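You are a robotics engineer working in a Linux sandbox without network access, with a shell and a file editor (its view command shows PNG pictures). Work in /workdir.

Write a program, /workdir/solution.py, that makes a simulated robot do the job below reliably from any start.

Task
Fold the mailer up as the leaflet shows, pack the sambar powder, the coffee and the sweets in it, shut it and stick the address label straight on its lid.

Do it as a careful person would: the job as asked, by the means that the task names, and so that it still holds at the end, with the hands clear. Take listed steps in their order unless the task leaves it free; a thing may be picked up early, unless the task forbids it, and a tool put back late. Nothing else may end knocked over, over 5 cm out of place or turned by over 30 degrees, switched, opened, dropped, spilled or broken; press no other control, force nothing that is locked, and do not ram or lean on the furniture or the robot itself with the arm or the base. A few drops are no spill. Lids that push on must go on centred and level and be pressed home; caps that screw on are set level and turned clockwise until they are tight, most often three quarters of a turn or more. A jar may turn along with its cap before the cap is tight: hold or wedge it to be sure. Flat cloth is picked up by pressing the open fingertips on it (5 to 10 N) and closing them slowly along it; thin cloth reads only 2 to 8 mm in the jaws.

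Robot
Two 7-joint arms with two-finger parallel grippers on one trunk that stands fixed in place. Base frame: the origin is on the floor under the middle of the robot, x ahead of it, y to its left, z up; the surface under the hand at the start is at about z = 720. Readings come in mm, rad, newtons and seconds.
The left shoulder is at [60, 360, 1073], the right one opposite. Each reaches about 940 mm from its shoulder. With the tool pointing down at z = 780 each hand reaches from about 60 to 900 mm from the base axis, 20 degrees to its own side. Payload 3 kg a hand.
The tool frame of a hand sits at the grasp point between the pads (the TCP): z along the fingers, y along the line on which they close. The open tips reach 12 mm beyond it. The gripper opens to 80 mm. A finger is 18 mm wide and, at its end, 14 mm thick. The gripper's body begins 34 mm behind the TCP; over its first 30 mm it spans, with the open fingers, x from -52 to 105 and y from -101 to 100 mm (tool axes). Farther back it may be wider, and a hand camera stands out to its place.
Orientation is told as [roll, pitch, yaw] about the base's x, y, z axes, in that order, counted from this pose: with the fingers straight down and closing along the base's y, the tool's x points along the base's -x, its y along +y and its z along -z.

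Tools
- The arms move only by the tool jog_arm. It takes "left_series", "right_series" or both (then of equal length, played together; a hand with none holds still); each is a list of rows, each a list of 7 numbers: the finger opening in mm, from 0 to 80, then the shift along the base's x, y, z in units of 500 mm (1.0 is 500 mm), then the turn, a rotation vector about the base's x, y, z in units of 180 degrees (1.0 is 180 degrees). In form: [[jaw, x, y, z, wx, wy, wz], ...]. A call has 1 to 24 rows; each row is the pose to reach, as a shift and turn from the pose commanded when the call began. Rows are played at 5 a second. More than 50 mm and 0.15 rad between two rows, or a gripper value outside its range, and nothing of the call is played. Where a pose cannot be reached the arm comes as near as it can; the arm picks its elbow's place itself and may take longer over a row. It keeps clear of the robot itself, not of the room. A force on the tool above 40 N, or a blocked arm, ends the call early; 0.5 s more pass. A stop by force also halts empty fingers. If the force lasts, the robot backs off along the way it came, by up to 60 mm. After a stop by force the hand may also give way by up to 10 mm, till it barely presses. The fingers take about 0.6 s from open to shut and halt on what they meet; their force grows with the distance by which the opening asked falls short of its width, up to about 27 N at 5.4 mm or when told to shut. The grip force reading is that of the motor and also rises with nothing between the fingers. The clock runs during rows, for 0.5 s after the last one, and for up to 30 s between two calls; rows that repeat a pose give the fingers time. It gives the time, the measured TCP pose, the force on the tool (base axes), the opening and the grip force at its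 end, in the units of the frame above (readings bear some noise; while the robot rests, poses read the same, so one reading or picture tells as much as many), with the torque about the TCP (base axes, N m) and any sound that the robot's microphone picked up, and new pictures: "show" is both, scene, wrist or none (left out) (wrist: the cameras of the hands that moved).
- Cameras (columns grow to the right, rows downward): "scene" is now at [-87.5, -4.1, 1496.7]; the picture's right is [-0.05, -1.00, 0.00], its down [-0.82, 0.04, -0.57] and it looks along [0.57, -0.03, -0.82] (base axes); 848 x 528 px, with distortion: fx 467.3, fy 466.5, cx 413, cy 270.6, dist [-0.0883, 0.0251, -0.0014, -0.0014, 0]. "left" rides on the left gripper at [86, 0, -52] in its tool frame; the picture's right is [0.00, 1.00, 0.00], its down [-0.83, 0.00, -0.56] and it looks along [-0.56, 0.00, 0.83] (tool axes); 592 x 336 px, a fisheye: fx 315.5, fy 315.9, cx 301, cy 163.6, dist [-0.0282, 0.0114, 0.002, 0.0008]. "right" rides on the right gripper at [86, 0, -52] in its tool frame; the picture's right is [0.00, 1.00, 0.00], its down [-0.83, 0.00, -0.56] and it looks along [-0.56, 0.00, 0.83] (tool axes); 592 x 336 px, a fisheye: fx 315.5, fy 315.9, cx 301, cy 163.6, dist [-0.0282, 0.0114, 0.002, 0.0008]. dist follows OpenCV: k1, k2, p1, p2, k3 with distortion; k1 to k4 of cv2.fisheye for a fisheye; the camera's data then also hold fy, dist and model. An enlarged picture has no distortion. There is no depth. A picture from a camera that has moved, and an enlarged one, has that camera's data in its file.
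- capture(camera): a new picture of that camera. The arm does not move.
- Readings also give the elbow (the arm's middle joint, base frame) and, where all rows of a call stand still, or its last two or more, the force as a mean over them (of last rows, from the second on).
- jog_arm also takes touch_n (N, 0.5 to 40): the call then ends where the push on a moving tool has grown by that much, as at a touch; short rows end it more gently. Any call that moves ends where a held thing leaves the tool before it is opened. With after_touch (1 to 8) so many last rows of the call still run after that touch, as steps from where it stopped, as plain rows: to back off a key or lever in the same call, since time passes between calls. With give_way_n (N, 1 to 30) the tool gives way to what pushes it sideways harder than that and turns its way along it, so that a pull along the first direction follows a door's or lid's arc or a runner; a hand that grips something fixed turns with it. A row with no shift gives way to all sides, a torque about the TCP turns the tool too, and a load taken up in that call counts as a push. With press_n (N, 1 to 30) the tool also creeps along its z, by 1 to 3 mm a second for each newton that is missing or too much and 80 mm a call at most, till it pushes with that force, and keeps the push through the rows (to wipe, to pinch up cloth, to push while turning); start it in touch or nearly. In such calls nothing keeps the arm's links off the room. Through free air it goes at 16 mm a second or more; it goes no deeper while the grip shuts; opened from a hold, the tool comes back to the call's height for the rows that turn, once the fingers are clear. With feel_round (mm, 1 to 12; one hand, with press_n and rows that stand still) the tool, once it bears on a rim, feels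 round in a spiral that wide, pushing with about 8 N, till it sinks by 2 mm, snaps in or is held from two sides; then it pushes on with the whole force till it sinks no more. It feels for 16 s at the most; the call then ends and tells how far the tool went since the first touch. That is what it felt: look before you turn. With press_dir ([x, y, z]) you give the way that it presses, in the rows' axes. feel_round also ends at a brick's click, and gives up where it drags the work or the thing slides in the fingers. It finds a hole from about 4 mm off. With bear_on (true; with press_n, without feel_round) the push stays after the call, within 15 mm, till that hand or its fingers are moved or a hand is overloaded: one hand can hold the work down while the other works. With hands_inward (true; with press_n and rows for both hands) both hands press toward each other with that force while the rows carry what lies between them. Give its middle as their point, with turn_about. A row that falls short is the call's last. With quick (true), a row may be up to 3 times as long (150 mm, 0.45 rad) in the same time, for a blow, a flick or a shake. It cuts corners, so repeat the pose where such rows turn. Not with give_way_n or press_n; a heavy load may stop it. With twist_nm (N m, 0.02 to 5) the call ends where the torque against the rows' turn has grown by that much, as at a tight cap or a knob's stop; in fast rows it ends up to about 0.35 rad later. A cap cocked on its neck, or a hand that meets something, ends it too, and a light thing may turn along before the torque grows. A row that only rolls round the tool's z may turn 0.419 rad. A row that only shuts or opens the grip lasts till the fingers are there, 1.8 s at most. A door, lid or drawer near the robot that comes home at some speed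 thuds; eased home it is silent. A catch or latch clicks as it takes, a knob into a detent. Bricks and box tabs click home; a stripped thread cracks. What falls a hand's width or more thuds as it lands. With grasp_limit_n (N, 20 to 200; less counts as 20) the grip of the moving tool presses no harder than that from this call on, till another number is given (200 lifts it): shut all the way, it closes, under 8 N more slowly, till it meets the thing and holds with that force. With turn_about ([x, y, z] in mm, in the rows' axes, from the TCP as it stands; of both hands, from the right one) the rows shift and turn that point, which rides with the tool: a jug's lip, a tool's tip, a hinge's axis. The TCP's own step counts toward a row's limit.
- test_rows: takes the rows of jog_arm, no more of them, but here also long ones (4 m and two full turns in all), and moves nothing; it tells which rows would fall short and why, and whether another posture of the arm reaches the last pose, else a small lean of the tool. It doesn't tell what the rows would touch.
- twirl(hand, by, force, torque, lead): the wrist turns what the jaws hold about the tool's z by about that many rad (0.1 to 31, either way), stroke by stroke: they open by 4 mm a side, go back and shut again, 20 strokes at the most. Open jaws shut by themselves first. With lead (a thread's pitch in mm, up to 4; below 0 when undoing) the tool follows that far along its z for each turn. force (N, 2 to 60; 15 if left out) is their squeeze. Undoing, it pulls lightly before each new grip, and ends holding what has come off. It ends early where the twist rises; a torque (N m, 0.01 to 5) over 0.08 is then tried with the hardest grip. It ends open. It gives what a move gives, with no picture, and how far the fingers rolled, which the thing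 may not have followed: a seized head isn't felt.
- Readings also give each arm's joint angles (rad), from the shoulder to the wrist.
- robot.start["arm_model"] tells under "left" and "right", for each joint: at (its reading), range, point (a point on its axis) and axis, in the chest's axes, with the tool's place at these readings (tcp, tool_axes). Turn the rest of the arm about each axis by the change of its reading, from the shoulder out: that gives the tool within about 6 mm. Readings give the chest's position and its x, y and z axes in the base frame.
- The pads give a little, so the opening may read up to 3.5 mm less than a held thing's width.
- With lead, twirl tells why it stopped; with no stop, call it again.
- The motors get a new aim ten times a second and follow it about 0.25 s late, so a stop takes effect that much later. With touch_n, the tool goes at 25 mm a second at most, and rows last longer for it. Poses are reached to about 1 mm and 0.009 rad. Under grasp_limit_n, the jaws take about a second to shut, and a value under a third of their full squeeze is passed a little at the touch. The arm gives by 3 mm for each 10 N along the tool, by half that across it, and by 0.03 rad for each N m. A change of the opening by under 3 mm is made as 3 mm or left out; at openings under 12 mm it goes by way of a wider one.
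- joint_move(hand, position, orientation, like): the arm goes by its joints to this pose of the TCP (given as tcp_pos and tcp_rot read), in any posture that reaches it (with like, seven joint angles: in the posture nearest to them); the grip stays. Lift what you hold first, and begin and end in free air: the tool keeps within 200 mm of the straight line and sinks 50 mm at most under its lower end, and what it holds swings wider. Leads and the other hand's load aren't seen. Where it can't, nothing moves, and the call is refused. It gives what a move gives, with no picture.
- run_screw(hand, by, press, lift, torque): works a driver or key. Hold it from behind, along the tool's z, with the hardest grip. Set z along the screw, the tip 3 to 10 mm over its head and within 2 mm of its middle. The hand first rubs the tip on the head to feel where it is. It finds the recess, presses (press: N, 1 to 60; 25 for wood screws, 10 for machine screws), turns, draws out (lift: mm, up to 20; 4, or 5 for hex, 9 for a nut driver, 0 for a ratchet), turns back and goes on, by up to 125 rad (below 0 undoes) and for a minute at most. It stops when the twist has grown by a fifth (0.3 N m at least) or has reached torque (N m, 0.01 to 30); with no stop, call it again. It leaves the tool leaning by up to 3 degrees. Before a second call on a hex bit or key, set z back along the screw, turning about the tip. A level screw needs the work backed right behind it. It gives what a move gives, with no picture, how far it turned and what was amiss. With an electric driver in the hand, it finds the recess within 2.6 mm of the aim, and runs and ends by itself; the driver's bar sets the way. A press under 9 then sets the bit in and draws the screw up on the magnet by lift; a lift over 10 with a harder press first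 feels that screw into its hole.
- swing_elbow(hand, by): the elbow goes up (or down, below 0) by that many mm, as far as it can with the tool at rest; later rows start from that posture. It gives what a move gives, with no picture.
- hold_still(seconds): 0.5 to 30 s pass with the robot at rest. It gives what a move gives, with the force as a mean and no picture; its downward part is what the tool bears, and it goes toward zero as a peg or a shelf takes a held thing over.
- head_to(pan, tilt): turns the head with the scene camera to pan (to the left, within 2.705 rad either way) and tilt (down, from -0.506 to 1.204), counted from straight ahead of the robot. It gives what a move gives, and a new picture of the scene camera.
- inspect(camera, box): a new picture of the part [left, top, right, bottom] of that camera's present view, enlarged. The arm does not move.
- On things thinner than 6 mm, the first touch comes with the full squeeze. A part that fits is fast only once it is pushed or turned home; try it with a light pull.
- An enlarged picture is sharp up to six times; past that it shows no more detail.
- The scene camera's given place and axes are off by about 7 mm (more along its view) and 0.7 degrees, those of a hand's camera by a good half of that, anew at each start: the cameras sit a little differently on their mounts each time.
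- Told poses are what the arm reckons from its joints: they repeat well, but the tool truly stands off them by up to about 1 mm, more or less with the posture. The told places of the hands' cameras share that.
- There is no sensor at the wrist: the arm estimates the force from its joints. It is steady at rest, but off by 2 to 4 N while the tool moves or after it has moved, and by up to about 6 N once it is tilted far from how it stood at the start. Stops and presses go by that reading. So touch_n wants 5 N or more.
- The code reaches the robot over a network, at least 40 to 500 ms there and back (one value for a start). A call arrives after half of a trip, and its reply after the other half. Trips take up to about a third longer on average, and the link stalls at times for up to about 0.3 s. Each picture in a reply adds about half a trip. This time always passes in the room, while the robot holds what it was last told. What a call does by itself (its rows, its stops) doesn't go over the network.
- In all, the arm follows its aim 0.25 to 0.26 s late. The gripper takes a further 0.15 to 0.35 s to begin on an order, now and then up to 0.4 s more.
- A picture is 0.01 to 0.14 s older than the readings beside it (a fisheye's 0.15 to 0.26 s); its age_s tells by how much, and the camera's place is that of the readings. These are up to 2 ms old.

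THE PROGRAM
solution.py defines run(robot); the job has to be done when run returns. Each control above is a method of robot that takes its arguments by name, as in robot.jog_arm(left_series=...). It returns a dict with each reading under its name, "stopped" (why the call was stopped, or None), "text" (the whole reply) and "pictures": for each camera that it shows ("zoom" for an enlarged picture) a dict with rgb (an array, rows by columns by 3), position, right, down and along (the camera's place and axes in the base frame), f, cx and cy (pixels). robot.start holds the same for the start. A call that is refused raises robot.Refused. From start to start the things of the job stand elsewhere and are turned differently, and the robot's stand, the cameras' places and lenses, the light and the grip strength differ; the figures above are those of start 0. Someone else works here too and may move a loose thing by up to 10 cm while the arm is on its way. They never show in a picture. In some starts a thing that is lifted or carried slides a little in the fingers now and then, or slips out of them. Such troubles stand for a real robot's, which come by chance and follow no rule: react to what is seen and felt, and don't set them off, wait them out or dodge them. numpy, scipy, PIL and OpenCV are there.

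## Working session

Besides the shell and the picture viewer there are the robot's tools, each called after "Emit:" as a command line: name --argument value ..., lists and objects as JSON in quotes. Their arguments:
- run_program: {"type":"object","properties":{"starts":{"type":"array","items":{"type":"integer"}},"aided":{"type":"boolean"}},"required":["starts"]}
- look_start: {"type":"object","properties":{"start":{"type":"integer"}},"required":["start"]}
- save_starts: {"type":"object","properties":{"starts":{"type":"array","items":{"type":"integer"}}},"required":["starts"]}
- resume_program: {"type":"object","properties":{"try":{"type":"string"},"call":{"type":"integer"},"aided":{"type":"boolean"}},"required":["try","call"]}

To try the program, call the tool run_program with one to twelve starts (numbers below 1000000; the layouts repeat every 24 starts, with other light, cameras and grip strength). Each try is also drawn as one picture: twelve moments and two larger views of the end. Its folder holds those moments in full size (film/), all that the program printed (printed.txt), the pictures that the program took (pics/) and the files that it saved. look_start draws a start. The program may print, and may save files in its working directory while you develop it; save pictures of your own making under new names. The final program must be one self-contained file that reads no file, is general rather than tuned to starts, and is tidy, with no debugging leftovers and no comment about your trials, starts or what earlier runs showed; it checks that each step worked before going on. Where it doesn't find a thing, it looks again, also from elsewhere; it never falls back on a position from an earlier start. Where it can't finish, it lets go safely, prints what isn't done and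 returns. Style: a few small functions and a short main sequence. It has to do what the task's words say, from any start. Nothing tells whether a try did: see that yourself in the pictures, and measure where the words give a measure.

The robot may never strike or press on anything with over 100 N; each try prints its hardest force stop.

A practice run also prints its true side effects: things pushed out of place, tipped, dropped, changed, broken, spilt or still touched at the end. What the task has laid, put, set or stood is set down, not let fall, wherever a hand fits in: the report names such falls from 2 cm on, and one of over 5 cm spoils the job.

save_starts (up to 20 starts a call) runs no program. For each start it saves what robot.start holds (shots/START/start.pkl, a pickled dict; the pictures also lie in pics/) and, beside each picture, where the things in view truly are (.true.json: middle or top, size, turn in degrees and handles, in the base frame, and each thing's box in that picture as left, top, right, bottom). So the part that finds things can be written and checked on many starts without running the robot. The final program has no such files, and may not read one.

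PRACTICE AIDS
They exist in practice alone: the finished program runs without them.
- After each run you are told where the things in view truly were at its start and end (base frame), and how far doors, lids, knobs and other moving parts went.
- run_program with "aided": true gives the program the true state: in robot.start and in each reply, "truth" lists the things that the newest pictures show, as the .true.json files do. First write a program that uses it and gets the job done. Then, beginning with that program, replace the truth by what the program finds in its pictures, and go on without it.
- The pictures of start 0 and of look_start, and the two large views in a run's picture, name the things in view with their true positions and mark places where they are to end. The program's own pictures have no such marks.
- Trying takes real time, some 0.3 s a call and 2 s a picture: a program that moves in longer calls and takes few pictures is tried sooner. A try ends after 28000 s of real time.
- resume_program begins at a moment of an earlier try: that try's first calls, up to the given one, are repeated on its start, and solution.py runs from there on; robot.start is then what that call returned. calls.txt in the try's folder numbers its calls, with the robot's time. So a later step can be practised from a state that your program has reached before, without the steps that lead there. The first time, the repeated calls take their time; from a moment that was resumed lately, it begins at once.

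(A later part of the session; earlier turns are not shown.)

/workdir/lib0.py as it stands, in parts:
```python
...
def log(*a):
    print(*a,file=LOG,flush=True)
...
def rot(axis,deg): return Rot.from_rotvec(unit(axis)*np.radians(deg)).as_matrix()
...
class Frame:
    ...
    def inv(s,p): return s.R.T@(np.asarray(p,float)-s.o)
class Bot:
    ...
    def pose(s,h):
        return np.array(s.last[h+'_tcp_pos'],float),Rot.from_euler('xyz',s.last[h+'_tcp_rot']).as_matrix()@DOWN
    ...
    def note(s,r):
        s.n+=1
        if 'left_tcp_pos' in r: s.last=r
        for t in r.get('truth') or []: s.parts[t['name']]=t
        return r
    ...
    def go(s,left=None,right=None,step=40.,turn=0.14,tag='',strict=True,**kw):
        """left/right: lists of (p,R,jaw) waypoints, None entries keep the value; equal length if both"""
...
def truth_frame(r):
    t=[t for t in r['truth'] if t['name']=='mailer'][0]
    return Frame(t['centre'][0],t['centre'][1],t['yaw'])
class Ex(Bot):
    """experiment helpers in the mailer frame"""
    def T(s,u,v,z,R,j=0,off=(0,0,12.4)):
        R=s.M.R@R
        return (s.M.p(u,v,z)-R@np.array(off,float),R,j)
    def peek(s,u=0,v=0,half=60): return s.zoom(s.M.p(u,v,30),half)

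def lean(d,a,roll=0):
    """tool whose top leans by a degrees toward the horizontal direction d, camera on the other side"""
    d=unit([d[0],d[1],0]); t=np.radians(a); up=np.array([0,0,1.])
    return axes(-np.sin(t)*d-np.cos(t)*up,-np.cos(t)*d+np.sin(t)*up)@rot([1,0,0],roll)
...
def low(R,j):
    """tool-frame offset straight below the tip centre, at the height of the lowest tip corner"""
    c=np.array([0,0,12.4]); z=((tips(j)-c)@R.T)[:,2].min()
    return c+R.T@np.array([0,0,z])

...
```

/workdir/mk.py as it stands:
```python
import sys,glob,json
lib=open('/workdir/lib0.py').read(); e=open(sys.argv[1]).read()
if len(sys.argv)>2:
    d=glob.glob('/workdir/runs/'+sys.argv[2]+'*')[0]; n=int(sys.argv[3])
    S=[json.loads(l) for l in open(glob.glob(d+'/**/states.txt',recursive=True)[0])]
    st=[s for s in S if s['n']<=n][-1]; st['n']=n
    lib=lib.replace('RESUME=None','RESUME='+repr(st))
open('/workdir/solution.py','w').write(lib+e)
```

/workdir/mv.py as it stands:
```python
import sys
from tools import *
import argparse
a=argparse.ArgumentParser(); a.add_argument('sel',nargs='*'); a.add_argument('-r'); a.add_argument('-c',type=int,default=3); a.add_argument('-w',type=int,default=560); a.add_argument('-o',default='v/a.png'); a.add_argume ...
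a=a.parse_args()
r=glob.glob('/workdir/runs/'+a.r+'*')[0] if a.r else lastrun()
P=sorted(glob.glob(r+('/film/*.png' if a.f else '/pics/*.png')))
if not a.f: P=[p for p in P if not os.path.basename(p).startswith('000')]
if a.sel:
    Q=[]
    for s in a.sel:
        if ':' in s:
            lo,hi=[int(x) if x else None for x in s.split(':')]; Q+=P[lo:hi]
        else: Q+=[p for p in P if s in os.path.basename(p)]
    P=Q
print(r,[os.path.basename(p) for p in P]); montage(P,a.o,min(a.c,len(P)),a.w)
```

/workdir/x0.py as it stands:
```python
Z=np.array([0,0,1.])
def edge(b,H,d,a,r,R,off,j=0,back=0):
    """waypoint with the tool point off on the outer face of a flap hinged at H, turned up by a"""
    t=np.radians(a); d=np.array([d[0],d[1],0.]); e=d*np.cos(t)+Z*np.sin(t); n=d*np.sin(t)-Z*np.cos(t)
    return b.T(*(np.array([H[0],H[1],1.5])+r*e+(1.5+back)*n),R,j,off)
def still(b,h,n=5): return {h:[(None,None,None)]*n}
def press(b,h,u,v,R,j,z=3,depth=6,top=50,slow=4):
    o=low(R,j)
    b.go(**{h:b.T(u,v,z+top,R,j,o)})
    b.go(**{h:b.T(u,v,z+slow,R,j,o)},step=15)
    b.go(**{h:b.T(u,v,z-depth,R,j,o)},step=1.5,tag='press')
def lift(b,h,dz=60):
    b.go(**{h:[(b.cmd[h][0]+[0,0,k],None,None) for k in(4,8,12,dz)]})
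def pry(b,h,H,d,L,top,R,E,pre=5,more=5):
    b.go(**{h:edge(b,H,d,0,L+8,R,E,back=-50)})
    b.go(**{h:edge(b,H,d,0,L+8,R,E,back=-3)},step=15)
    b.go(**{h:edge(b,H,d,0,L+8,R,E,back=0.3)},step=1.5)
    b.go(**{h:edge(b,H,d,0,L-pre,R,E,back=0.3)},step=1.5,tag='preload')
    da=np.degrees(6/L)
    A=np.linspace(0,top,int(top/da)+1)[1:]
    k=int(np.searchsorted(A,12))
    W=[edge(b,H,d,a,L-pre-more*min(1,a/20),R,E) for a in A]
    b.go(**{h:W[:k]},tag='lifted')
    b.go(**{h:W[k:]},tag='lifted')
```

Emit:
run_program --starts '[5]' --aided true

```text
start 5: the program ran to its end; ended at 23 s after 13 calls; force stops 0; side effects: parcel lid is still touched; picture: runs/020_start5/film.png
truly, at the start (base frame, mm): mailer middle [489.0, -22.0, 721.0], turned -83.0 degrees; sambar powder middle [494.0, 397.0, 738.0], turned -135.0 degrees; mailer inside top [493.0, -22.0, 723.0], turned -83.0 degrees; coffee middle [558.0, 342.0, 738.0], turned -131.0 degrees; sweets middle [623.0, 287.0, 738.0], turned -127.0 degrees; address label middle [505.0, -467.0, 795.0], turned -46.0 degrees; mailer left inner wall middle [464.0, 179.0, 721.0], turned to 0.0 degrees (shut 90.0, open 0.0); mailer left wall top middle [468.0, 142.0, 721.0], turned to 0.0 degrees (shut 90.0, open 0.0); parcel goods board middle [558.0, 342.0, 724.0], turned -131.0 degrees; mailer left outer wall middle [473.0, 105.0, 721.0], turned to -0.0 degrees (shut 90.0, open 0.0); mailer left front ear middle [389.0, 80.0, 721.0], turned to -0.0 degrees (shut 90.0, open 0.0); mailer left back ear middle [561.0, 102.0, 721.0], turned to 0.0 degrees (shut 90.0, open 0.0); mailer right lid wing middle [677.0, -107.0, 721.0], turned to 0.0 degrees (shut 90.0, open 0.0); mailer right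 back ear middle [590.0, -124.0, 721.0], turned to 0.0 degrees (shut 90.0, open 0.0); mailer right inner wall middle [515.0, -224.0, 721.0], turned to 0.0 degrees (shut 90.0, open 0.0); mailer right wall top middle [510.0, -187.0, 721.0], turned to 0.0 degrees (shut 90.0, open 0.0)
truly, at the end (base frame, mm): mailer middle [492.0, -23.0, 722.0], turned -83.0 degrees; sambar powder middle [494.0, 397.0, 738.0], turned -135.0 degrees; mailer inside top [496.0, -22.0, 723.0], turned -83.0 degrees; coffee middle [558.0, 342.0, 738.0], turned -131.0 degrees; sweets middle [623.0, 287.0, 738.0], turned -127.0 degrees; address label middle [505.0, -467.0, 795.0], turned -46.0 degrees; mailer lid middle [666.0, 0.0, 721.0], turned to 0.1 degrees (shut 90.0, open 0.0); mailer back wall middle [580.0, -11.0, 722.0], turned to -0.2 degrees (shut 90.0, open 0.0); mailer right lid wing middle [679.0, -107.0, 722.0], turned to 0.0 degrees (shut 90.0, open 0.0); mailer tuck flap middle [749.0, 10.0, 721.0], turned to 0.0 degrees (shut 90.0, open 0.0); mailer right back ear middle [593.0, -125.0, 722.0], turned to 0.0 degrees (shut 90.0, open 0.0); mailer front wall middle [405.0, -34.0, 722.0], turned to 0.2 degrees (shut 90.0, open 0.0); mailer left lid wing middle [652.0, 106.0, 722.0], turned to 0.0 degrees (shut 90.0, open 0.0); mailer left back ear middle [564.0, 101.0, 722.0], turned to 0.0 degrees (shut 90.0, open 0.0); mailer right front ear middle [420.0, -147.0, 722.0], turned to -0.0 degrees (shut 90.0, open 0.0); mailer right outer wall middle [508.0, -150.0, 722.0], turned to 0.0 degrees (shut 90.0, open 0.0)
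truly, parts that move: mailer left inner wall turns from 90 (shut) to 0 (open) degrees: 0 at the start, 0 to 0 on the way, 0 at the end; mailer left wall top turns from 90 (shut) to 0 (open) degrees: 0 at the start, 0 to 0 on the way, 0 at the end; mailer left outer wall turns from 90 (shut) to 0 (open) degrees: -0 at the start, -0 to -0 on the way, -0 at the end; mailer left front ear turns from 90 (shut) to 0 (open) degrees: -0 at the start, -0 to -0 on the way, -0 at the end; mailer left back ear turns from 90 (shut) to 0 (open) degrees: 0 at the start, 0 to 0 on the way, 0 at the end; mailer right lid wing turns from 90 (shut) to 0 (open) degrees: 0 at the start, 0 to 0 on the way, 0 at the end; mailer right back ear turns from 90 (shut) to 0 (open) degrees: 0 at the start, 0 to 0 on the way, 0 at the end; mailer right inner wall turns from 90 (shut) to 0 (open) degrees: 0 at the start, 0 to 0 on the way, 0 at the end
```

```bash
cd /workdir && ./lg; python3 mv.py -w 500 -c 2
```

```text
[4] press: t=9.3 |l p(23 155 18) e(-0.1 0.5 6.3) F(-2.2 -1.6 10.2) g58.8 |r p(120 -139 133) e(-0.3 -0.1 0.5) F(0.9 1.0 -0.4) g0.0
[8] preload: t=15.7 |l p(23 157 18) e(0.1 2.5 6.3) F(0.4 3.9 9.0) g59.0 |r p(25 -129 13) e(-0.3 -3.1 0.5) F(3.1 -9.5 2.5) g0.0
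[9] lifted: t=17.4 |l p(23 158 18) e(0.1 3.1 6.4) F(0.8 5.2 8.5) g58.8 |r p(25 -120 42) e(-0.3 0.1 -0.0) F(0.8 -0.3 0.1) g0.0
[10] lifted: t=20.5 |l p(23 158 18) e(0.1 2.9 6.4) F(0.6 4.3 9.4) g58.8 |r p(24 -91 108) e(-0.7 0.1 0.4) F(1.1 -0.4 -0.8) g0.0
   [11] truth: BW=-0, FW=0, mailer [492.0, -23.0, 722.0] yaw -83.0 tilt 0
[12] off: t=22.4 |l p(23 157 18) e(0.1 2.8 6.4) F(0.5 4.4 8.6) g58.8 |r p(24 -120 127) e(-0.7 -0.2 -0.1) F(0.6 0.5 -1.1) g0.0
   [13] truth: BW=-0, FW=0, mailer [492.0, -23.0, 722.0] yaw -83.0 tilt 0
/workdir/runs/020_start5 ['014_zoom.png', '016_zoom.png']
```

```bash
cd /workdir && for r in 009 010 011 012 013; do echo == $r; f=runs/${r}_start5; sed -n '/^def main/,$p' $f/solution.py | grep -v peek | cut -c1-170 | head -14; cat $f/log.txt 2>/dev/null | cut -c1-175 | head -12; done
```

```text
== 009
[4] press: t=9.6 |l p[30.4, 30.1, 15.4] e[0.4, 0.1, 12.0],0.4 F[-9.3, -3.8, 25.5] g0.0 |r p[257.1, -128.6, 72.7] e[-0.9, -0.6, 0.3],0.3 F[-0.6, 1.4, 0.4] g0.0
[8] v-120: t=15.8 |l p[31.0, 30.6, 15.4] e[1.0, 0.6, 12.0],0.4 F[-7.0, -4.0, 24.4] g0.0 |r p[66.2, -132.6, 14.7] e[36.2, -3.6, 2.3],0.3 F[1.3, -1.8, -1.0] g0.0 || right hand o
[9] v-117: t=16.8 |l p[31.0, 30.6, 15.4] e[1.0, 0.6, 12.0],0.4 F[-6.9, -4.0, 24.5] g0.0 |r p[66.3, -132.6, 14.7] e[36.3, -6.6, 2.3],0.3 F[1.3, -1.7, -1.1] g0.0 || right hand o
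[10] v-114: t=17.9 |l p[31.2, 30.6, 15.6] e[1.2, 0.6, 12.2],0.4 F[-6.8, -3.9, 24.4] g0.0 |r p[66.3, -132.6, 14.7] e[36.3, -9.6, 2.3],0.3 F[1.3, -1.7, -0.8] g0.0 || right hand 
[11] a5: t=19.2 |l p[31.2, 30.6, 15.6] e[1.2, 0.6, 12.2],0.4 F[-6.8, -3.7, 24.0] g0.0 |r p[66.1, -132.0, 20.8] e[36.1, -9.3, 3.0],0.3 F[-0.2, -1.6, -1.5] g0.0
   [12] truth: BW=0, FW=0, LBE=0, LOW=0, RBE=0, RFE=0, RLW=0, ROW=0, RWT=-0, lid=-0, mailer [490.0, -23.0, 721.0] yaw -83.0 tilt 0
[13] a10: t=20.5 |l p[31.2, 30.6, 15.6] e[1.2, 0.6, 12.2],0.4 F[-6.7, -3.9, 24.4] g0.0 |r p[66.1, -132.0, 20.6] e[36.1, -10.0, -2.6],0.3 F[-0.2, -1.8, -1.6] g0.0 || right hand
   [14] truth: BW=0, FW=0, LBE=0, LOW=0, RBE=0, RFE=0, RLW=0, ROW=0, RWT=-0, lid=-0, mailer [490.0, -24.0, 721.0] yaw -83.0 tilt 0
[15] a15: t=21.8 |l p[31.2, 30.6, 15.6] e[1.2, 0.6, 12.2],0.4 F[-6.7, -3.9, 24.3] g0.0 |r p[66.1, -132.0, 20.7] e[36.1, -11.1, -7.7],0.3 F[-0.2, -1.7, -1.5] g0.0 || right hand
   [16] truth: BW=0, FW=0, LBE=0, LOW=0, RBE=0, RFE=0, RLW=0, ROW=0, RWT=-0, lid=-0, mailer [490.0, -24.0, 721.0] yaw -83.0 tilt 0
[17] a20: t=23.1 |l p[31.2, 30.6, 15.6] e[1.2, 0.6, 12.2],0.4 F[-6.5, -3.7, 24.3] g0.0 |r p[66.1, -132.0, 20.7] e[36.1, -12.7, -12.9],0.3 F[-0.3, -1.7, -1.6] g0.0 || right han
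   [18] truth: BW=0, FW=0, LBE=0, LOW=0, RBE=0, RFE=0, RLW=0, ROW=0, RWT=-0, lid=-0, mailer [490.0, -24.0, 721.0] yaw -83.0 tilt 0
== 010
[2] : t=6.1 |l p(-39 126 90) e(0.0 0.0 0.0) F(-0.0 2.1 -0.9) g15.0 |r p(47 -79 124) e(0.0 0.0 0.0) F(0.9 1.7 2.0) g62.7 || right SHORT: row 7 (row 7: joint 7 at its end (1 is 
[3] : t=7.5 |l p(-32 129 82) e(0.0 0.0 0.0) F(0.4 1.6 -1.9) g0.0 |r p(47 -79 123) e(0.0 0.0 0.0) F(2.4 1.7 1.7) g59.7 || right SHORT: row 1 (row 1: joint 7 at its end (1 is at
[4] press: t=9.0 |l p(-31 130 80) e(0.0 0.0 0.0) F(1.3 0.9 -1.2) g0.0 |r p(44 -80 122) e(0.0 0.0 0.0) F(1.9 -0.4 2.0) g59.7 || right SHORT: row 4 (row 4: joint 7 at its end (1
[5] push: t=10.0 |l p(-31 130 80) e(0.0 0.0 0.3) F(1.4 0.9 -1.2) g0.0 |r p(42 -81 122) e(0.0 0.0 0.0) F(2.1 -0.6 0.5) g59.7 || right SHORT: row 2 (row 2: joint 7 at its end (1
[6] roll: t=11.1 |l p(-31 130 80) e(0.0 0.1 0.2) F(1.3 1.0 -1.2) g0.0 |r p(41 -81 121) e(0.0 0.0 0.0) F(2.3 -0.5 0.7) g59.7 || right SHORT: row 2 (row 2: joint 7 at its end (1
[ 0.75693386 -0.65348844 -0.00199992]
   [7] truth: FW=0, mailer [489.0, -22.0, 721.0] yaw -83.0 tilt 0
[8] pitch: t=12.6 |l p(-31 130 80) e(0.0 0.0 0.2) F(1.6 1.2 -1.4) g0.0 |r p(40 -81 120) e(0.0 0.0 0.0) F(2.8 -1.2 0.9) g59.7 || right SHORT: row 3 (row 3: joint 7 at its end (
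   [9] truth: FW=0, mailer [489.0, -22.0, 721.0] yaw -83.0 tilt 0
[10] yaw: t=14.0 |l p(-31 130 80) e(0.0 0.0 0.2) F(1.7 1.2 -1.5) g0.0 |r p(39 -82 119) e(0.0 0.0 0.0) F(2.3 -0.3 0.5) g59.7 || right SHORT: row 2 (row 2: joint 7 at its end (1
   [11] truth: FW=0, mailer [489.0, -22.0, 721.0] yaw -83.0 tilt 0
   [12] truth: FW=0, mailer [489.0, -22.0, 721.0] yaw -83.0 tilt 0
== 011
def main(robot):
    b=Ex(robot); M=b.M=truth_frame(robot.start); T=b.T; b.watch=['FW']
    RL=lean([-0.5,1],35); oL=low(RL,0)
    R0=lean([0,-1],0); J=60; A=(9,30,12.4)
    Rz=lambda a:rot([0,0,1],a)
    b.go(left=T(20,150,40,RL,0,oL),right=T(30,-135,60,Rz(4)@R0,J,A))
    b.go(left=T(20,150,5,RL,0,oL),right=T(30,-128,4,Rz(4)@R0,J,A),step=15)
    b.go(left=T(20,150,-5,RL,0,oL),right=T(30,-128,0,Rz(4)@R0,J,A),step=1.2,tag='press')
    b.go(right=T(30,-118,0,Rz(4)@R0,J,A),step=2,tag='push')
    b.go(right=T(30,-118,12,Rz(4)@lean([0,-1],0,-8),J,A),step=2,tag='roll'); log(b.cmd['right'][1][:,1])
    b.go(right=T(30,-117,22,Rz(4)@lean([0,-1],35,-8),J,A),step=2,turn=0.07,tag='pitch')
    b.go(right=T(30,-124,22,Rz(-10)@lean([0,-1],35,-8),J,A),step=2,turn=0.05,tag='yaw')
    b.shot('right')
[4] press: t=11.1 |l p(17 157 19) e(0.2 0.8 8.3) F(-2.3 -4.5 16.2) g0.0 |r p(0 -139 13) e(-0.5 -0.2 0.5) F(0.4 -1.5 0.0) g60.0
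[5] push: t=12.7 |l p(17 158 18) e(0.5 1.8 8.2) F(-0.3 -1.4 15.2) g0.0 |r p(1 -132 13) e(-0.1 -2.5 0.2) F(2.1 -6.3 0.8) g60.0
[6] roll: t=14.2 |l p(18 159 18) e(0.9 2.5 8.2) F(0.7 0.4 14.2) g0.0 |r p(-1 -130 20) e(-0.1 -1.2 -0.6) F(2.7 -4.2 -0.2) g60.2
[ 0.18895206 -0.97207406  0.1391731 ]
   [7] truth: BW=2, FW=0, lid=2, mailer [492.0, -23.0, 727.0] yaw -83.0 tilt 4
[8] pitch: t=16.9 |l p(18 159 18) e(0.9 2.6 8.2) F(0.8 1.0 13.9) g0.0 |r p(-0 -132 24) e(0.2 -1.1 0.1) F(0.7 -2.1 -0.6) g60.0
   [9] truth: BW=3, FW=0, lid=3, mailer [493.0, -23.0, 731.0] yaw -83.0 tilt 6
[10] yaw: t=18.8 |l p(18 160 18) e(0.9 3.3 8.2) F(2.9 2.9 13.8) g0.0 |r p(-5 -135 24) e(-1.9 -4.4 0.6) F(0.3 -10.1 0.8) g59.8
   [11] truth: BW=3, FW=1, lid=3, mailer [493.0, -22.0, 730.0] yaw -83.0 tilt 6
   [12] truth: BW=3, FW=1, lid=3, mailer [493.0, -22.0, 730.0] yaw -83.0 tilt 6
== 012
def main(robot):
    b=Ex(robot); M=b.M=truth_frame(robot.start); T=b.T; b.watch=['FW']
    RL=lean([-0.5,1],35); oL=low(RL,0)
    R0=lean([0,-1],0); J=70; A=(9,35,12.4)
    Rz=lambda a:rot([0,0,1],a)
    b.go(left=T(20,150,40,RL,0,oL),right=T(35,-135,60,Rz(4)@R0,J,A))
    b.go(left=T(20,150,5,RL,0,oL),right=T(35,-128,4,Rz(4)@R0,J,A),step=15)
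    b.go(left=T(20,150,-5,RL,0,oL),right=T(35,-128,0,Rz(4)@R0,J,A),step=1.2)
    b.go(right=T(35,-118,0,Rz(4)@R0,J,A),step=2,tag='push')
    b.go(right=[T(35,-117.5,21,Rz(4)@lean([0,-1],0,-14),J,A),T(35,-116,30,Rz(3)@lean([0,-1],45,-14),J,A)],step=3,turn=0.08,tag='roll')
    b.go(right=T(35,-118,30,Rz(-1)@lean([0,-1],45,-14),J,A),step=2,turn=0.05,tag='yaw')
    B=(9,-41,12.4-18)
    pB=M.inv(b.cmd['right'][0]+b.cmd['right'][1]@B); log(pB)
    b.go(right=T(*pB,Rz(-4)@lean([0,-1],45,-14),J,B),turn=0.05)
[5] push: t=11.9 |l p(18 158 19) e(0.9 1.9 8.5) F(-0.9 -0.9 14.5) g0.0 |r p(1 -131 13) e(-0.0 -1.8 0.4) F(2.7 -4.8 1.7) g70.0
[6] roll: t=15.6 |l p(18 159 19) e(0.8 2.9 8.3) F(2.7 3.1 12.6) g0.0 |r p(-2 -127 27) e(-0.4 -0.0 1.0) F(1.1 -1.8 0.1) g70.0
[7] yaw: t=16.7 |l p(18 159 19) e(0.8 2.9 8.3) F(2.6 3.1 12.4) g0.0 |r p(-3 -126 26) e(-0.5 -0.1 0.1) F(0.9 -1.4 -0.5) g70.0
   [8] truth: FW=0, mailer [493.0, -22.0, 722.0] yaw -83.0 tilt 0
[ -43.07381215 -115.98605517   29.3489378 ]
[11] under: t=20.7 |l p(18 159 19) e(0.8 2.9 8.3) F(2.1 3.1 12.5) g0.0 |r p(-2 -118 19) e(-0.4 0.0 0.1) F(-0.4 -1.0 -0.9) g70.0
   [12] truth: FW=0, mailer [493.0, -22.0, 722.0] yaw -83.0 tilt 0
[14] press: t=27.1 |l p(-4 43 18) e(-0.3 0.2 6.0) F(-2.5 -3.1 14.9) g0.0 |r p(-3 -119 19) e(-0.5 -0.4 0.3) F(-0.2 -1.1 -0.6) g70.0
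   [15] truth: FW=0, mailer [492.0, -22.0, 721.0] yaw -83.0 tilt 0
[  -2.43942018 -106.23577156   16.62101574]
[16] fold 45: t=29.0 |l p(-4 40 18) e(-0.3 0.2 6.0) F(-2.5 -3.0 15.0) g0.0 |r p(-0 -107 40) e(-0.4 -0.1 0.5) F(0.2 -0.4 -1.5) g70.0
   [17] truth: FW=0, mailer [492.0, -22.0, 721.0] yaw -83.0 tilt 0
== 013
def main(robot):
    b=Ex(robot); M=b.M=truth_frame(robot.start); T=b.T; b.watch=['FW']
    RL=lean([-0.5,1],35); oL=low(RL,0)
    R0=lean([0,-1],0); J=70; A=(9,35,12.4)
    Rz=lambda a:rot([0,0,1],a)
    b.go(left=T(20,150,40,RL,0,oL),right=T(35,-135,60,Rz(4)@R0,J,A))
    b.go(left=T(20,150,5,RL,0,oL),right=T(35,-128,4,Rz(4)@R0,J,A),step=15)
    b.go(left=T(20,150,-7,RL,0,oL),right=T(35,-128,0,Rz(4)@R0,J,A),step=1.2)
    b.go(right=T(35,-116,0,Rz(4)@R0,J,A),step=2,tag='push')
    b.go(right=T(35,-114,21,Rz(4)@lean([0,-1],0,-14),J,A),step=3,turn=0.08,tag='roll')
    b.go(right=T(35,-111,30,Rz(4)@lean([0,-1],45,-14),J,A),step=3,turn=0.08,tag='pitch')
    b.go(right=T(35,-114,30,Rz(-1)@lean([0,-1],45,-14),J,A),step=2,turn=0.05,tag='yaw')
    B=(9,-41,12.4-18)
    pB=M.inv(b.cmd['right'][0]+b.cmd['right'][1]@B); log(pB)
[5] push: t=12.2 |l p(18 159 18) e(1.0 2.6 10.1) F(-1.1 -0.5 18.5) g0.0 |r p(1 -131 13) e(-0.0 -3.1 0.4) F(2.7 -7.2 1.4) g70.0
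[6] roll: t=13.9 |l p(18 160 18) e(0.9 3.6 10.1) F(0.7 2.2 16.8) g0.0 |r p(-1 -128 24) e(0.0 -2.5 -0.2) F(2.1 -6.0 -1.1) g70.2
   [7] truth: BW=3, FW=1, lid=3, mailer [494.0, -23.0, 731.0] yaw -83.0 tilt 6
[8] pitch: t=16.8 |l p(18 161 18) e(1.1 4.2 10.1) F(1.1 3.7 16.3) g0.0 |r p(-2 -125 26) e(-0.5 -2.6 0.1) F(1.5 -6.5 -0.5) g70.2
   [9] truth: BW=5, FW=2, lid=4, mailer [495.0, -23.0, 734.0] yaw -83.0 tilt 8
[10] yaw: t=18.1 |l p(18 161 18) e(1.1 4.2 10.1) F(0.8 3.4 16.5) g0.0 |r p(-3 -123 27) e(-0.7 -0.6 0.6) F(0.7 -3.0 -0.7) g70.0
   [11] truth: BW=5, FW=2, lid=4, mailer [495.0, -23.0, 735.0] yaw -83.0 tilt 9
[ -43.07381215 -111.98605517   29.3489378 ]
[14] under: t=22.2 |l p(18 161 18) e(1.1 4.2 10.1) F(0.3 3.0 16.9) g0.0 |r p(-2 -115 19) e(-0.4 -0.2 -0.0) F(-0.5 -0.5 -1.3) g70.0
   [15] truth: BW=4, FW=2, lid=5, mailer [495.0, -23.0, 735.0] yaw -83.0 tilt 9
[17] press: t=28.5 |l p(-4 43 19) e(-0.2 0.3 6.8) F(-2.7 -2.1 16.3) g0.0 |r p(-3 -115 18) e(-0.5 -0.6 -0.6) F(-0.1 -1.0 -3.4) g70.0
   [18] truth: BW=2, FW=13, LOW=1, ROW=1, mailer [505.0, -22.0, 723.0] yaw -83.0 tilt 2
```

```bash
cd /workdir && cat > e7.py <<'EOF'
def main(robot):
    b=Ex(robot); M=b.M=truth_frame(robot.start); T=b.T; b.watch=['FW']
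    R0=lean([0,1],0); E=(-9,0,12.4)
    b.go(right=T(120,-130,120,R0,0,E))
    press(b,'left',15,30,lean([-0.5,1],35),60,depth=6)
    d=(0,-1); L=67.5
    Rz=lambda a:rot([0,0,1],a)
    V=[('closed face',R0,0,(-9,0,12.4),25),('closed yaw10',Rz(10)@R0,0,(-9,-13.5,12.4),25),('closed yaw45',Rz(45)@R0,0,(-9,-13.5,12.4),25),
       ('pad corner',Rz(-45)@R0@rot([1,0,0],0),60,(-9,-30,12.4),25)]
    for name,R,j,E,u in V[:3]:
        H=(u,-54); h='right'
        log(name, np.round(R@np.array(E),1))
        b.go(**{h:edge(b,H,d,0,L+8,R,E,j,back=-30)})
        b.go(**{h:edge(b,H,d,0,L+8,R,E,j,back=-3)},step=15)
        b.go(**{h:edge(b,H,d,0,L+8,R,E,j,back=0.3)},step=1.5)
        b.go(**{h:edge(b,H,d,0,L-5,R,E,j,back=0.3)},step=1.5,tag='preload')
        for a in (1.5,3,5,7,9):
            b.go(**{h:edge(b,H,d,a,L-5-a*0.2,R,E,j)},step=1.5)
            r=b.note(robot.capture(camera='right')); fw=b.parts['mailer front wall']['now']
            p=M.inv(b.pose(h)[0]+b.pose(h)[1]@E); f=M.R.T@b.last['right_force']
            log(f'  a={a} finger z={p[2]:.1f} v={p[1]:.1f} edge z={67.5*np.sin(np.radians(fw)):.1f} F={np.round(f,1)}')
        b.go(**{h:edge(b,H,d,9,L+10,R,E,j)},step=5)
        r=b.peek(0,-60,60)
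        M=b.M=truth_frame(r)
EOF
cat x0.py e7.py > e.py; python3 mk.py e.py
```

```text
(no output)
```

Emit:
run_program --starts '[5]' --aided true

```text
start 5: the program ran to its end; ended at 52 s after 52 calls; force stops 0; side effects: parcel is still touched; picture: runs/021_start5/film.png
truly, at the start (base frame, mm): mailer middle [489.0, -22.0, 721.0], turned -83.0 degrees; sambar powder middle [494.0, 397.0, 738.0], turned -135.0 degrees; mailer inside top [493.0, -22.0, 723.0], turned -83.0 degrees; coffee middle [558.0, 342.0, 738.0], turned -131.0 degrees; sweets middle [623.0, 287.0, 738.0], turned -127.0 degrees; address label middle [505.0, -467.0, 795.0], turned -46.0 degrees; mailer left inner wall middle [464.0, 179.0, 721.0], turned to 0.0 degrees (shut 90.0, open 0.0); mailer left wall top middle [468.0, 142.0, 721.0], turned to 0.0 degrees (shut 90.0, open 0.0); parcel goods board middle [558.0, 342.0, 724.0], turned -131.0 degrees; mailer left outer wall middle [473.0, 105.0, 721.0], turned to -0.0 degrees (shut 90.0, open 0.0); mailer left front ear middle [389.0, 80.0, 721.0], turned to -0.0 degrees (shut 90.0, open 0.0); mailer left back ear middle [561.0, 102.0, 721.0], turned to 0.0 degrees (shut 90.0, open 0.0); mailer right lid wing middle [677.0, -107.0, 721.0], turned to 0.0 degrees (shut 90.0, open 0.0); mailer right back ear middle [590.0, -124.0, 721.0], turned to 0.0 degrees (shut 90.0, open 0.0); mailer right inner wall middle [515.0, -224.0, 721.0], turned to 0.0 degrees (shut 90.0, open 0.0); mailer right wall top middle [510.0, -187.0, 721.0], turned to 0.0 degrees (shut 90.0, open 0.0)
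truly, at the end (base frame, mm): mailer middle [498.0, -21.0, 721.0], turned -82.0 degrees; sambar powder middle [494.0, 397.0, 738.0], turned -135.0 degrees; mailer inside top [502.0, -21.0, 723.0], turned -82.0 degrees; coffee middle [558.0, 342.0, 738.0], turned -131.0 degrees; sweets middle [623.0, 287.0, 738.0], turned -127.0 degrees; address label middle [505.0, -467.0, 795.0], turned -46.0 degrees; mailer back wall middle [586.0, -8.0, 722.0], turned to 0.0 degrees (shut 90.0, open 0.0); mailer front wall middle [411.0, -34.0, 722.0], turned to 0.1 degrees (shut 90.0, open 0.0); mailer right front ear middle [429.0, -147.0, 722.0], turned to 0.0 degrees (shut 90.0, open 0.0); mailer right back ear middle [601.0, -121.0, 722.0], turned to 0.0 degrees (shut 90.0, open 0.0); mailer right outer wall middle [517.0, -148.0, 722.0], turned to 0.0 degrees (shut 90.0, open 0.0); mailer left back ear middle [568.0, 104.0, 722.0], turned to 0.0 degrees (shut 90.0, open 0.0); mailer left outer wall middle [480.0, 105.0, 722.0], turned to 0.0 degrees (shut 90.0, open 0.0); mailer lid middle [672.0, 4.0, 722.0], turned to -0.0 degrees (shut 90.0, open 0.0); mailer left front ear middle [395.0, 79.0, 722.0], turned to 0.0 degrees (shut 90.0, open 0.0); mailer right wall top middle [522.0, -185.0, 722.0], turned to 0.0 degrees (shut 90.0, open 0.0)
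truly, parts that move: mailer left inner wall turns from 90 (shut) to 0 (open) degrees: 0 at the start, 0 to 0 on the way, 0 at the end; mailer left wall top turns from 90 (shut) to 0 (open) degrees: 0 at the start, 0 to 0 on the way, 0 at the end; mailer left outer wall turns from 90 (shut) to 0 (open) degrees: -0 at the start, -0 to -0 on the way, 0 at the end; mailer left front ear turns from 90 (shut) to 0 (open) degrees: -0 at the start, -0 to -0 on the way, 0 at the end; mailer left back ear turns from 90 (shut) to 0 (open) degrees: 0 at the start, 0 to 0 on the way, 0 at the end; mailer right lid wing turns from 90 (shut) to 0 (open) degrees: 0 at the start, 0 to 0 on the way, 0 at the end; mailer right back ear turns from 90 (shut) to 0 (open) degrees: 0 at the start, 0 to 0 on the way, 0 at the end; mailer right inner wall turns from 90 (shut) to 0 (open) degrees: 0 at the start, 0 to 0 on the way, 0 at the end
```

```bash
cd /workdir && ./lg | cut -c1-170
```

```text
[4] press: t=8.6 |l p(12 36 18) e(0.1 -0.3 6.0) F(-3.9 -2.0 14.6) g60.0 |r p(120 -139 133) e(-0.4 -0.0 0.5) F(0.5 -0.2 -0.1) g0.0
closed face [  0.    9.  -12.4]
[8] preload: t=14.9 |l p(12 39 18) e(0.3 2.3 6.2) F(-0.5 3.1 12.0) g60.0 |r p(25 -128 13) e(-0.5 -2.2 0.5) F(4.1 -7.6 6.1) g0.0
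  a=1.5 finger z=0.6 v=-118.1 edge z=0.2 F=[ 2.8 -6.6  1.2]
  a=3 finger z=1.7 v=-118.0 edge z=1.3 F=[ 3.8 -5.5  0.6]
  a=5 finger z=3.7 v=-118.0 edge z=3.3 F=[ 3.7 -7.  -0.2]
  a=7 finger z=7.3 v=-114.9 edge z=1.2 F=[2.4 0.8 1.1]
  a=9 finger z=9.9 v=-114.2 edge z=1.2 F=[ 1.8 -0.2  0.4]
   [20] truth: FW=1, mailer [493.0, -23.0, 721.0] yaw -83.0 tilt 0
closed yaw10 [ 11.7  11.2 -12.4]
[24] preload: t=29.1 |l p(10 35 18) e(0.1 2.9 6.2) F(0.0 5.0 11.4) g60.0 |r p(13 -132 13) e(0.0 -4.6 0.6) F(2.1 -13.4 5.6) g0.0
  a=1.5 finger z=0.2 v=-119.6 edge z=1.2 F=[ 2.2 -7.9 -0.7]
  a=3 finger z=1.6 v=-118.7 edge z=2.6 F=[ 2.5 -6.1 -1.7]
  a=5 finger z=4.1 v=-118.5 edge z=4.9 F=[ 2.2 -6.7 -2.5]
  a=7 finger z=6.4 v=-117.2 edge z=6.8 F=[ 3.3 -7.7 -2. ]
  a=9 finger z=7.8 v=-116.9 edge z=8.3 F=[ 1.9 -7.3 -2.2]
   [36] truth: FW=-0, mailer [496.0, -22.0, 721.0] yaw -82.0 tilt 0
closed yaw45 [  3.2  15.9 -12.4]
[40] preload: t=43.8 |l p(11 34 18) e(-0.7 4.3 6.2) F(-1.0 7.0 10.5) g59.8 |r p(22 -137 13) e(-0.1 -4.3 0.5) F(2.9 -13.0 6.3) g0.0
  a=1.5 finger z=0.1 v=-119.5 edge z=-0.0 F=[ 2.6 -9.1 -0.3]
  a=3 finger z=1.5 v=-119.4 edge z=1.3 F=[ 2.3 -9.  -1.8]
  a=5 finger z=3.6 v=-119.1 edge z=3.4 F=[ 1.8 -8.9 -1.8]
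  a=7 finger z=5.5 v=-118.9 edge z=5.4 F=[ 3.7 -9.3 -2.2]
  a=9 finger z=7.8 v=-117.5 edge z=7.4 F=[ 3.7 -7.2 -2.4]
   [52] truth: FW=0, mailer [498.0, -21.0, 721.0] yaw -82.0 tilt 0
```

```bash
cd /workdir && cat > x0.py <<'EOF'
Z=np.array([0,0,1.])
Rz=lambda a:rot([0,0,1],a)
R0=lean([0,1],0)
def tilt(d,a,R=R0):
    """R with its top leaning by a degrees toward the horizontal direction d"""
    return rot([-d[1],d[0],0],a)@R
def corner(R,d,j=0):
    """the tip corner that leads when moving against d"""
    P=np.array([[x,y*(j/2+13.5),12.4] for x in(-9,9) for y in(-1,1)])
    k=(P@R.T)@np.array([d[0],d[1],0.]); return P[k<k.min()+0.01].mean(0)
def edge(b,H,d,a,r,R,off,j=0,back=0):
    """waypoint with the tool point off on the outer face of a flap hinged at H, turned up by a"""
    t=np.radians(a); d=np.array([d[0],d[1],0.]); e=d*np.cos(t)+Z*np.sin(t); n=d*np.sin(t)-Z*np.cos(t)
    return b.T(*(np.array([H[0],H[1],1.5])+r*e+(1.5+back)*n),R,j,off)
def still(b,h,n=5): return {h:[(None,None,None)]*n}
def press(b,h,u,v,R,j,z=3,depth=6,top=50,slow=4):
    o=low(R,j)
    b.go(**{h:b.T(u,v,z+top,R,j,o)})
    b.go(**{h:b.T(u,v,z+slow,R,j,o)},step=15)
    b.go(**{h:b.T(u,v,z-depth,R,j,o)},step=1.5,tag='press')
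def lift(b,h,dz=60):
    b.go(**{h:[(b.cmd[h][0]+[0,0,k],None,None) for k in(4,8,12,dz)]})
def pry(b,h,H,d,L,top,R,pre=3.5,slide=6,rate=4):
    E=corner(R,d); H=np.array(H,float); d=np.array(d,float)
    b.go(**{h:edge(b,H,d,0,L+8,R,E,back=-50)})
    b.go(**{h:edge(b,H,d,0,L+8,R,E,back=-3)},step=15)
    b.go(**{h:edge(b,H,d,0,L+8,R,E,back=0.3)},step=1.5)
    b.go(**{h:edge(b,H-d*slide*0.4,d,0,L-pre,R,E,back=0.3)},step=1.5,tag='preload')
    A=np.linspace(0,top,int(np.radians(top)*L/rate)+1)[1:]
    b.go(**{h:[edge(b,H-d*slide*(0.4+0.6*min(1,a/top*2)),d,a,L-pre,R,E) for a in A]},tag='lifted')
    b.go(**{h:[edge(b,H,d,top,L+k,R,E) for k in(-4,0,4,8,25)]})
def frame(b,r):
    b.M=truth_frame(r); return b.M
EOF
cat > e8.py <<'EOF'
def main(robot):
    b=Ex(robot); M=frame(b,robot.start); T=b.T; b.watch=['FW']
    b.go(right=T(120,-130,120,R0))
    press(b,'left',15,30,lean([-0.5,1],35),60,depth=6)
    pry(b,'right',(25,-54),(0,-1),67.5,45,Rz(-25)@R0)
    frame(b,b.peek(0,-60,60))
    H=(50,-54); d=(0,-1); E=(-9,0,12.4)
    arc=lambda a,r=50,l=25:edge(b,H,d,a,r,tilt(d,l),E)
    b.go(right=[arc(12,85),arc(12,70)],step=15)
    b.go(right=[arc(12+a,70-a) for a in range(3,20,3)]+[arc(a) for a in range(35,91,5)],tag='90')
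    b.peek(0,-60,60)
    b.go(right=[arc(a,50,25+(a-90)*0.2) for a in range(94,139,4)],tag='138')
    b.peek(0,-60,60)
    for k in range(3):
        b.note(robot.hold_still(seconds=30))
        b.go(right=[arc(a,50,max(25,25+(a-90)*0.2)) for a in range(130,69,-10)])
        b.peek(0,-60,60)
        b.go(right=[arc(a,50,max(25,25+(a-90)*0.2)) for a in (80,90,100,110,120,126,130,134,138)])
EOF
cat x0.py e8.py > e.py; python3 mk.py e.py
```

```text
(no output)
```

Emit:
run_program --starts '[5]' --aided true

```text
start 5: the program ran to its end; ended at 137 s after 28 calls; force stops 0; side effects: parcel is still touched; parcel front is still touched; picture: runs/022_start5/film.png
truly, at the start (base frame, mm): mailer middle [489.0, -22.0, 721.0], turned -83.0 degrees; sambar powder middle [494.0, 397.0, 738.0], turned -135.0 degrees; mailer inside top [493.0, -22.0, 723.0], turned -83.0 degrees; coffee middle [558.0, 342.0, 738.0], turned -131.0 degrees; sweets middle [623.0, 287.0, 738.0], turned -127.0 degrees; address label middle [505.0, -467.0, 795.0], turned -46.0 degrees; mailer left inner wall middle [464.0, 179.0, 721.0], turned to 0.0 degrees (shut 90.0, open 0.0); mailer left wall top middle [468.0, 142.0, 721.0], turned to 0.0 degrees (shut 90.0, open 0.0); parcel goods board middle [558.0, 342.0, 724.0], turned -131.0 degrees; mailer left outer wall middle [473.0, 105.0, 721.0], turned to -0.0 degrees (shut 90.0, open 0.0); mailer left front ear middle [389.0, 80.0, 721.0], turned to -0.0 degrees (shut 90.0, open 0.0); mailer left back ear middle [561.0, 102.0, 721.0], turned to 0.0 degrees (shut 90.0, open 0.0); mailer right lid wing middle [677.0, -107.0, 721.0], turned to 0.0 degrees (shut 90.0, open 0.0); mailer right back ear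 middle [590.0, -124.0, 721.0], turned to 0.0 degrees (shut 90.0, open 0.0); mailer right inner wall middle [515.0, -224.0, 721.0], turned to 0.0 degrees (shut 90.0, open 0.0); mailer right wall top middle [510.0, -187.0, 721.0], turned to 0.0 degrees (shut 90.0, open 0.0)
truly, at the end (base frame, mm): mailer middle [495.0, -22.0, 721.0], turned -82.0 degrees; sambar powder middle [494.0, 397.0, 738.0], turned -135.0 degrees; mailer inside top [499.0, -22.0, 723.0], turned -82.0 degrees; coffee middle [558.0, 342.0, 738.0], turned -131.0 degrees; sweets middle [623.0, 287.0, 738.0], turned -127.0 degrees; address label middle [505.0, -467.0, 795.0], turned -46.0 degrees; mailer front wall middle [466.0, -27.0, 745.0], turned to 135.8 degrees (shut 90.0, open 0.0); mailer back wall middle [583.0, -10.0, 721.0], turned to 0.0 degrees (shut 90.0, open 0.0); mailer right front ear middle [481.0, -140.0, 745.0], turned to -2.2 degrees (shut 90.0, open 0.0); mailer right outer wall middle [514.0, -149.0, 721.0], turned to 0.0 degrees (shut 90.0, open 0.0); mailer right back ear middle [598.0, -123.0, 722.0], turned to 0.0 degrees (shut 90.0, open 0.0); mailer right wall top middle [519.0, -187.0, 722.0], turned to -0.0 degrees (shut 90.0, open 0.0); mailer left back ear middle [565.0, 103.0, 722.0], turned to 0.0 degrees (shut 90.0, open 0.0); mailer left front ear middle [448.0, 86.0, 745.0], turned to -2.2 degrees (shut 90.0, open 0.0); mailer left outer wall middle [477.0, 104.0, 721.0], turned to 0.0 degrees (shut 90.0, open 0.0); mailer lid middle [669.0, 3.0, 721.0], turned to -0.0 degrees (shut 90.0, open 0.0)
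truly, parts that move: mailer left inner wall turns from 90 (shut) to 0 (open) degrees: 0 at the start, 0 to 0 on the way, 0 at the end; mailer left wall top turns from 90 (shut) to 0 (open) degrees: 0 at the start, 0 to 0 on the way, 0 at the end; mailer left outer wall turns from 90 (shut) to 0 (open) degrees: -0 at the start, -0 to 0.1 on the way, 0 at the end; mailer left front ear turns from 90 (shut) to 0 (open) degrees: -0 at the start, -2.7 to -0 on the way, -2.2 at the end; mailer left back ear turns from 90 (shut) to 0 (open) degrees: 0 at the start, 0 to 0 on the way, 0 at the end; mailer right lid wing turns from 90 (shut) to 0 (open) degrees: 0 at the start, 0 to 0 on the way, 0 at the end; mailer right back ear turns from 90 (shut) to 0 (open) degrees: 0 at the start, 0 to 0 on the way, 0 at the end; mailer right inner wall turns from 90 (shut) to 0 (open) degrees: 0 at the start, 0 to 0 on the way, 0 at the end
```

```bash
cd /workdir && ./lg | cut -c1-270;  python3 mv.py -w 500 -c 3
```

```text
[4] press: t=8.4 |l p(11 36 18) e(-0.3 -0.3 6.0) F(-3.1 -2.4 14.3) g59.8 |r p(120 -130 132) e(-0.1 -0.5 0.1) F(0.5 -0.6 0.5) g0.0
[8] preload: t=15.3 |l p(12 38 18) e(0.1 2.0 6.1) F(-0.9 2.2 12.8) g60.0 |r p(33 -132 13) e(-0.4 -2.8 0.6) F(0.5 -10.7 5.3) g0.0
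[9] lifted: t=18.6 |l p(12 41 18) e(-0.1 4.4 6.1) F(0.4 7.5 11.4) g59.8 |r p(34 -111 58) e(0.1 -3.2 -0.1) F(4.0 -9.3 2.3) g0.0
   [11] truth: FW=16, mailer [495.0, -22.0, 721.0] yaw -82.0 tilt 0
[13] 90: t=26.7 |l p(11 35 18) e(-0.5 4.4 6.0) F(-0.2 6.4 12.0) g59.8 |r p(49 -71 59) e(-0.7 -1.8 0.4) F(0.4 -5.4 -1.5) g0.0
   [14] truth: FW=87, mailer [495.0, -22.0, 721.0] yaw -82.0 tilt 0
[15] 138: t=30.0 |l p(11 35 18) e(-0.5 4.4 6.0) F(0.0 6.7 11.8) g59.8 |r p(50 -34 42) e(-0.4 -1.2 0.9) F(1.9 -1.8 2.1) g0.0
   [16] truth: FW=135, LFE=-1, RFE=-1, mailer [495.0, -22.0, 721.0] yaw -82.0 tilt 0
   [19] truth: FW=80, LFE=-1, RFE=-1, mailer [495.0, -22.0, 721.0] yaw -82.0 tilt 0
   [23] truth: FW=81, LFE=-1, RFE=-1, mailer [495.0, -22.0, 721.0] yaw -82.0 tilt 0
   [27] truth: FW=81, LFE=-1, RFE=-1, mailer [495.0, -22.0, 721.0] yaw -82.0 tilt 0
/workdir/runs/022_start5 ['014_zoom.png', '018_zoom.png', '020_zoom.png', '024_zoom.png', '029_zoom.png', '034_zoom.png']
```

```bash
cd /workdir && cat > e9.py <<'EOF'
def main(robot):
    b=Ex(robot); T=b.T; b.watch=['BW','lid']; M=frame(b,robot.start)
    b.go(right=T(150,-120,150,R0))
    lift(b,'left',120)
    press(b,'left',-185,0,tilt((-1,0),15,Rz(-90)@R0),70,depth=9,top=120)
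    b.go(right=T(100,290,150,R0))
    pry(b,'right',(-35,54),(0,1),237,28,Rz(-25)@R0,rate=6)
    frame(b,b.peek(0,100,90))
    H=(0,54); d=(0,1); E=(9,0,12.4)
    arc=lambda a,r=215:edge(b,H,d,a,r,tilt(d,np.clip((120-a)*0.5,0,25)),E)
    b.go(right=[arc(4,260),arc(4,240)],step=15)
    b.go(right=[arc(4+a*0.3,240-a) for a in range(5,26,5)]+[arc(a) for a in range(15,46,3)],tag='45')
    b.peek(0,80,90)
    b.go(right=[arc(a) for a in range(50,91,5)],tag='90')
    b.peek(0,50,100)
    b.go(right=[arc(a) for a in range(95,141,5)],tag='140')
    b.peek(0,0,100)
    b.note(robot.hold_still(seconds=30))
    b.go(right=[arc(a) for a in range(135,64,-5)])
    b.peek(0,50,100)
EOF
cat x0.py e9.py > e.py; python3 mk.py e.py 022 27
```

```text
(no output)
```

Emit:
resume_program --try "022_start5" --call 27 --aided true

```text
start 5: the program ran to its end; ended at 152 s after 8 calls; force stops 0; side effects: parcel left inner is still touched; picture: runs/023_start5/film.png
truly, at the start (base frame, mm): mailer middle [489.0, -22.0, 721.0], turned -83.0 degrees; sambar powder middle [494.0, 397.0, 738.0], turned -135.0 degrees; mailer inside top [493.0, -22.0, 723.0], turned -83.0 degrees; coffee middle [558.0, 342.0, 738.0], turned -131.0 degrees; sweets middle [623.0, 287.0, 738.0], turned -127.0 degrees; address label middle [505.0, -467.0, 795.0], turned -46.0 degrees; mailer left inner wall middle [464.0, 179.0, 721.0], turned to 0.0 degrees (shut 90.0, open 0.0); mailer left wall top middle [468.0, 142.0, 721.0], turned to 0.0 degrees (shut 90.0, open 0.0); parcel goods board middle [558.0, 342.0, 724.0], turned -131.0 degrees; mailer left outer wall middle [473.0, 105.0, 721.0], turned to -0.0 degrees (shut 90.0, open 0.0); mailer left front ear middle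 [389.0, 80.0, 721.0], turned to -0.0 degrees (shut 90.0, open 0.0); mailer left back ear middle [561.0, 102.0, 721.0], turned to 0.0 degrees (shut 90.0, open 0.0); mailer right lid wing middle [677.0, -107.0, 721.0], turned to 0.0 degrees (shut 90.0, open 0.0); mailer right back ear middle [590.0, -124.0, 721.0], turned to 0.0 degrees (shut 90.0, open 0.0); mailer right inner wall middle [515.0, -224.0, 721.0], turned to 0.0 degrees (shut 90.0, open 0.0); mailer right wall top middle [510.0, -187.0, 721.0], turned to 0.0 degrees (shut 90.0, open 0.0)
truly, at the end (base frame, mm): mailer middle [493.0, -23.0, 722.0], turned -82.0 degrees; sambar powder middle [494.0, 397.0, 738.0], turned -135.0 degrees; mailer inside top [497.0, -22.0, 723.0], turned -82.0 degrees; coffee middle [558.0, 342.0, 738.0], turned -131.0 degrees; sweets middle [623.0, 287.0, 738.0], turned -127.0 degrees; mailer left inner wall middle [464.0, 178.0, 721.0], turned to 0.3 degrees (shut 90.0, open 0.0); mailer left wall top middle [469.0, 141.0, 721.0], turned to -0.2 degrees (shut 90.0, open 0.0); mailer left outer wall middle [475.0, 104.0, 722.0], turned to -0.0 degrees (shut 90.0, open 0.0); mailer left front ear middle [418.0, 81.0, 754.0], turned to -1.2 degrees (shut 90.0, open 0.0); mailer left back ear middle [563.0, 102.0, 722.0], turned to 0.0 degrees (shut 90.0, open 0.0); mailer tuck flap middle [749.0, 14.0, 722.0], turned to -0.0 degrees (shut 90.0, open 0.0); mailer lid middle [667.0, 2.0, 722.0], turned to 0.0 degrees (shut 90.0, open 0.0); mailer right lid wing middle [682.0, -104.0, 722.0], turned to 0.0 degrees (shut 90.0, open 0.0); mailer leaflet middle [967.0, -115.0, 853.0], turned -81.0 degrees; mailer left lid wing middle [651.0, 109.0, 722.0], turned to 0.0 degrees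 (shut 90.0, open 0.0); mailer front wall middle [434.0, -31.0, 755.0], turned to 80.7 degrees (shut 90.0, open 0.0)
truly, parts that move: mailer left inner wall turns from 90 (shut) to 0 (open) degrees: 0 at the start, 0 to 0.3 on the way, 0.3 at the end; mailer left wall top turns from 90 (shut) to 0 (open) degrees: 0 at the start, -0.2 to 0 on the way, -0.2 at the end; mailer left outer wall turns from 90 (shut) to 0 (open) degrees: -0 at the start, -0 to 0.1 on the way, -0 at the end; mailer left front ear turns from 90 (shut) to 0 (open) degrees: -0 at the start, -2.7 to -0 on the way, -1.2 at the end; mailer left back ear turns from 90 (shut) to 0 (open) degrees: 0 at the start, 0 to 0 on the way, 0 at the end; mailer right lid wing turns from 90 (shut) to 0 (open) degrees: 0 at the start, 0 to 0 on the way, 0 at the end; mailer right back ear turns from 90 (shut) to 0 (open) degrees: 0 at the start, 0 to 0 on the way, 0 at the end; mailer right inner wall turns from 90 (shut) to 0 (open) degrees: 0 at the start, 0 to 0 on the way, -0 at the end
aborted
```

```bash
cd /workdir && ./lg | cut -c1-270;  python3 mv.py -w 500 -c 3
```

```text
[32] press: t=147.3 |l p(-188 0 17) e(0.1 0.1 8.8) F(0.5 -6.7 24.1) g68.9 |r p(150 -120 162) e(-0.0 0.1 -0.6) F(1.1 -0.1 -0.5) g0.0
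[34] : t=151.4 |l p(-188 0 17) e(0.1 0.1 8.8) F(0.8 -6.6 23.9) g68.9 |r p(50 297 127) e(0.0 0.0 0.0) F(1.3 0.4 -1.8) g0.0 || right SHORT: row 2 (row 2: the arm is stretched; short by 9.0 mm and 0.017 rad)
   [35] truth: LFE=-1, lid=0, mailer [493.0, -23.0, 722.0] yaw -82.0 tilt 0
/workdir/runs/023_start5 ['035_zoom.png', '045_scene.png']
```

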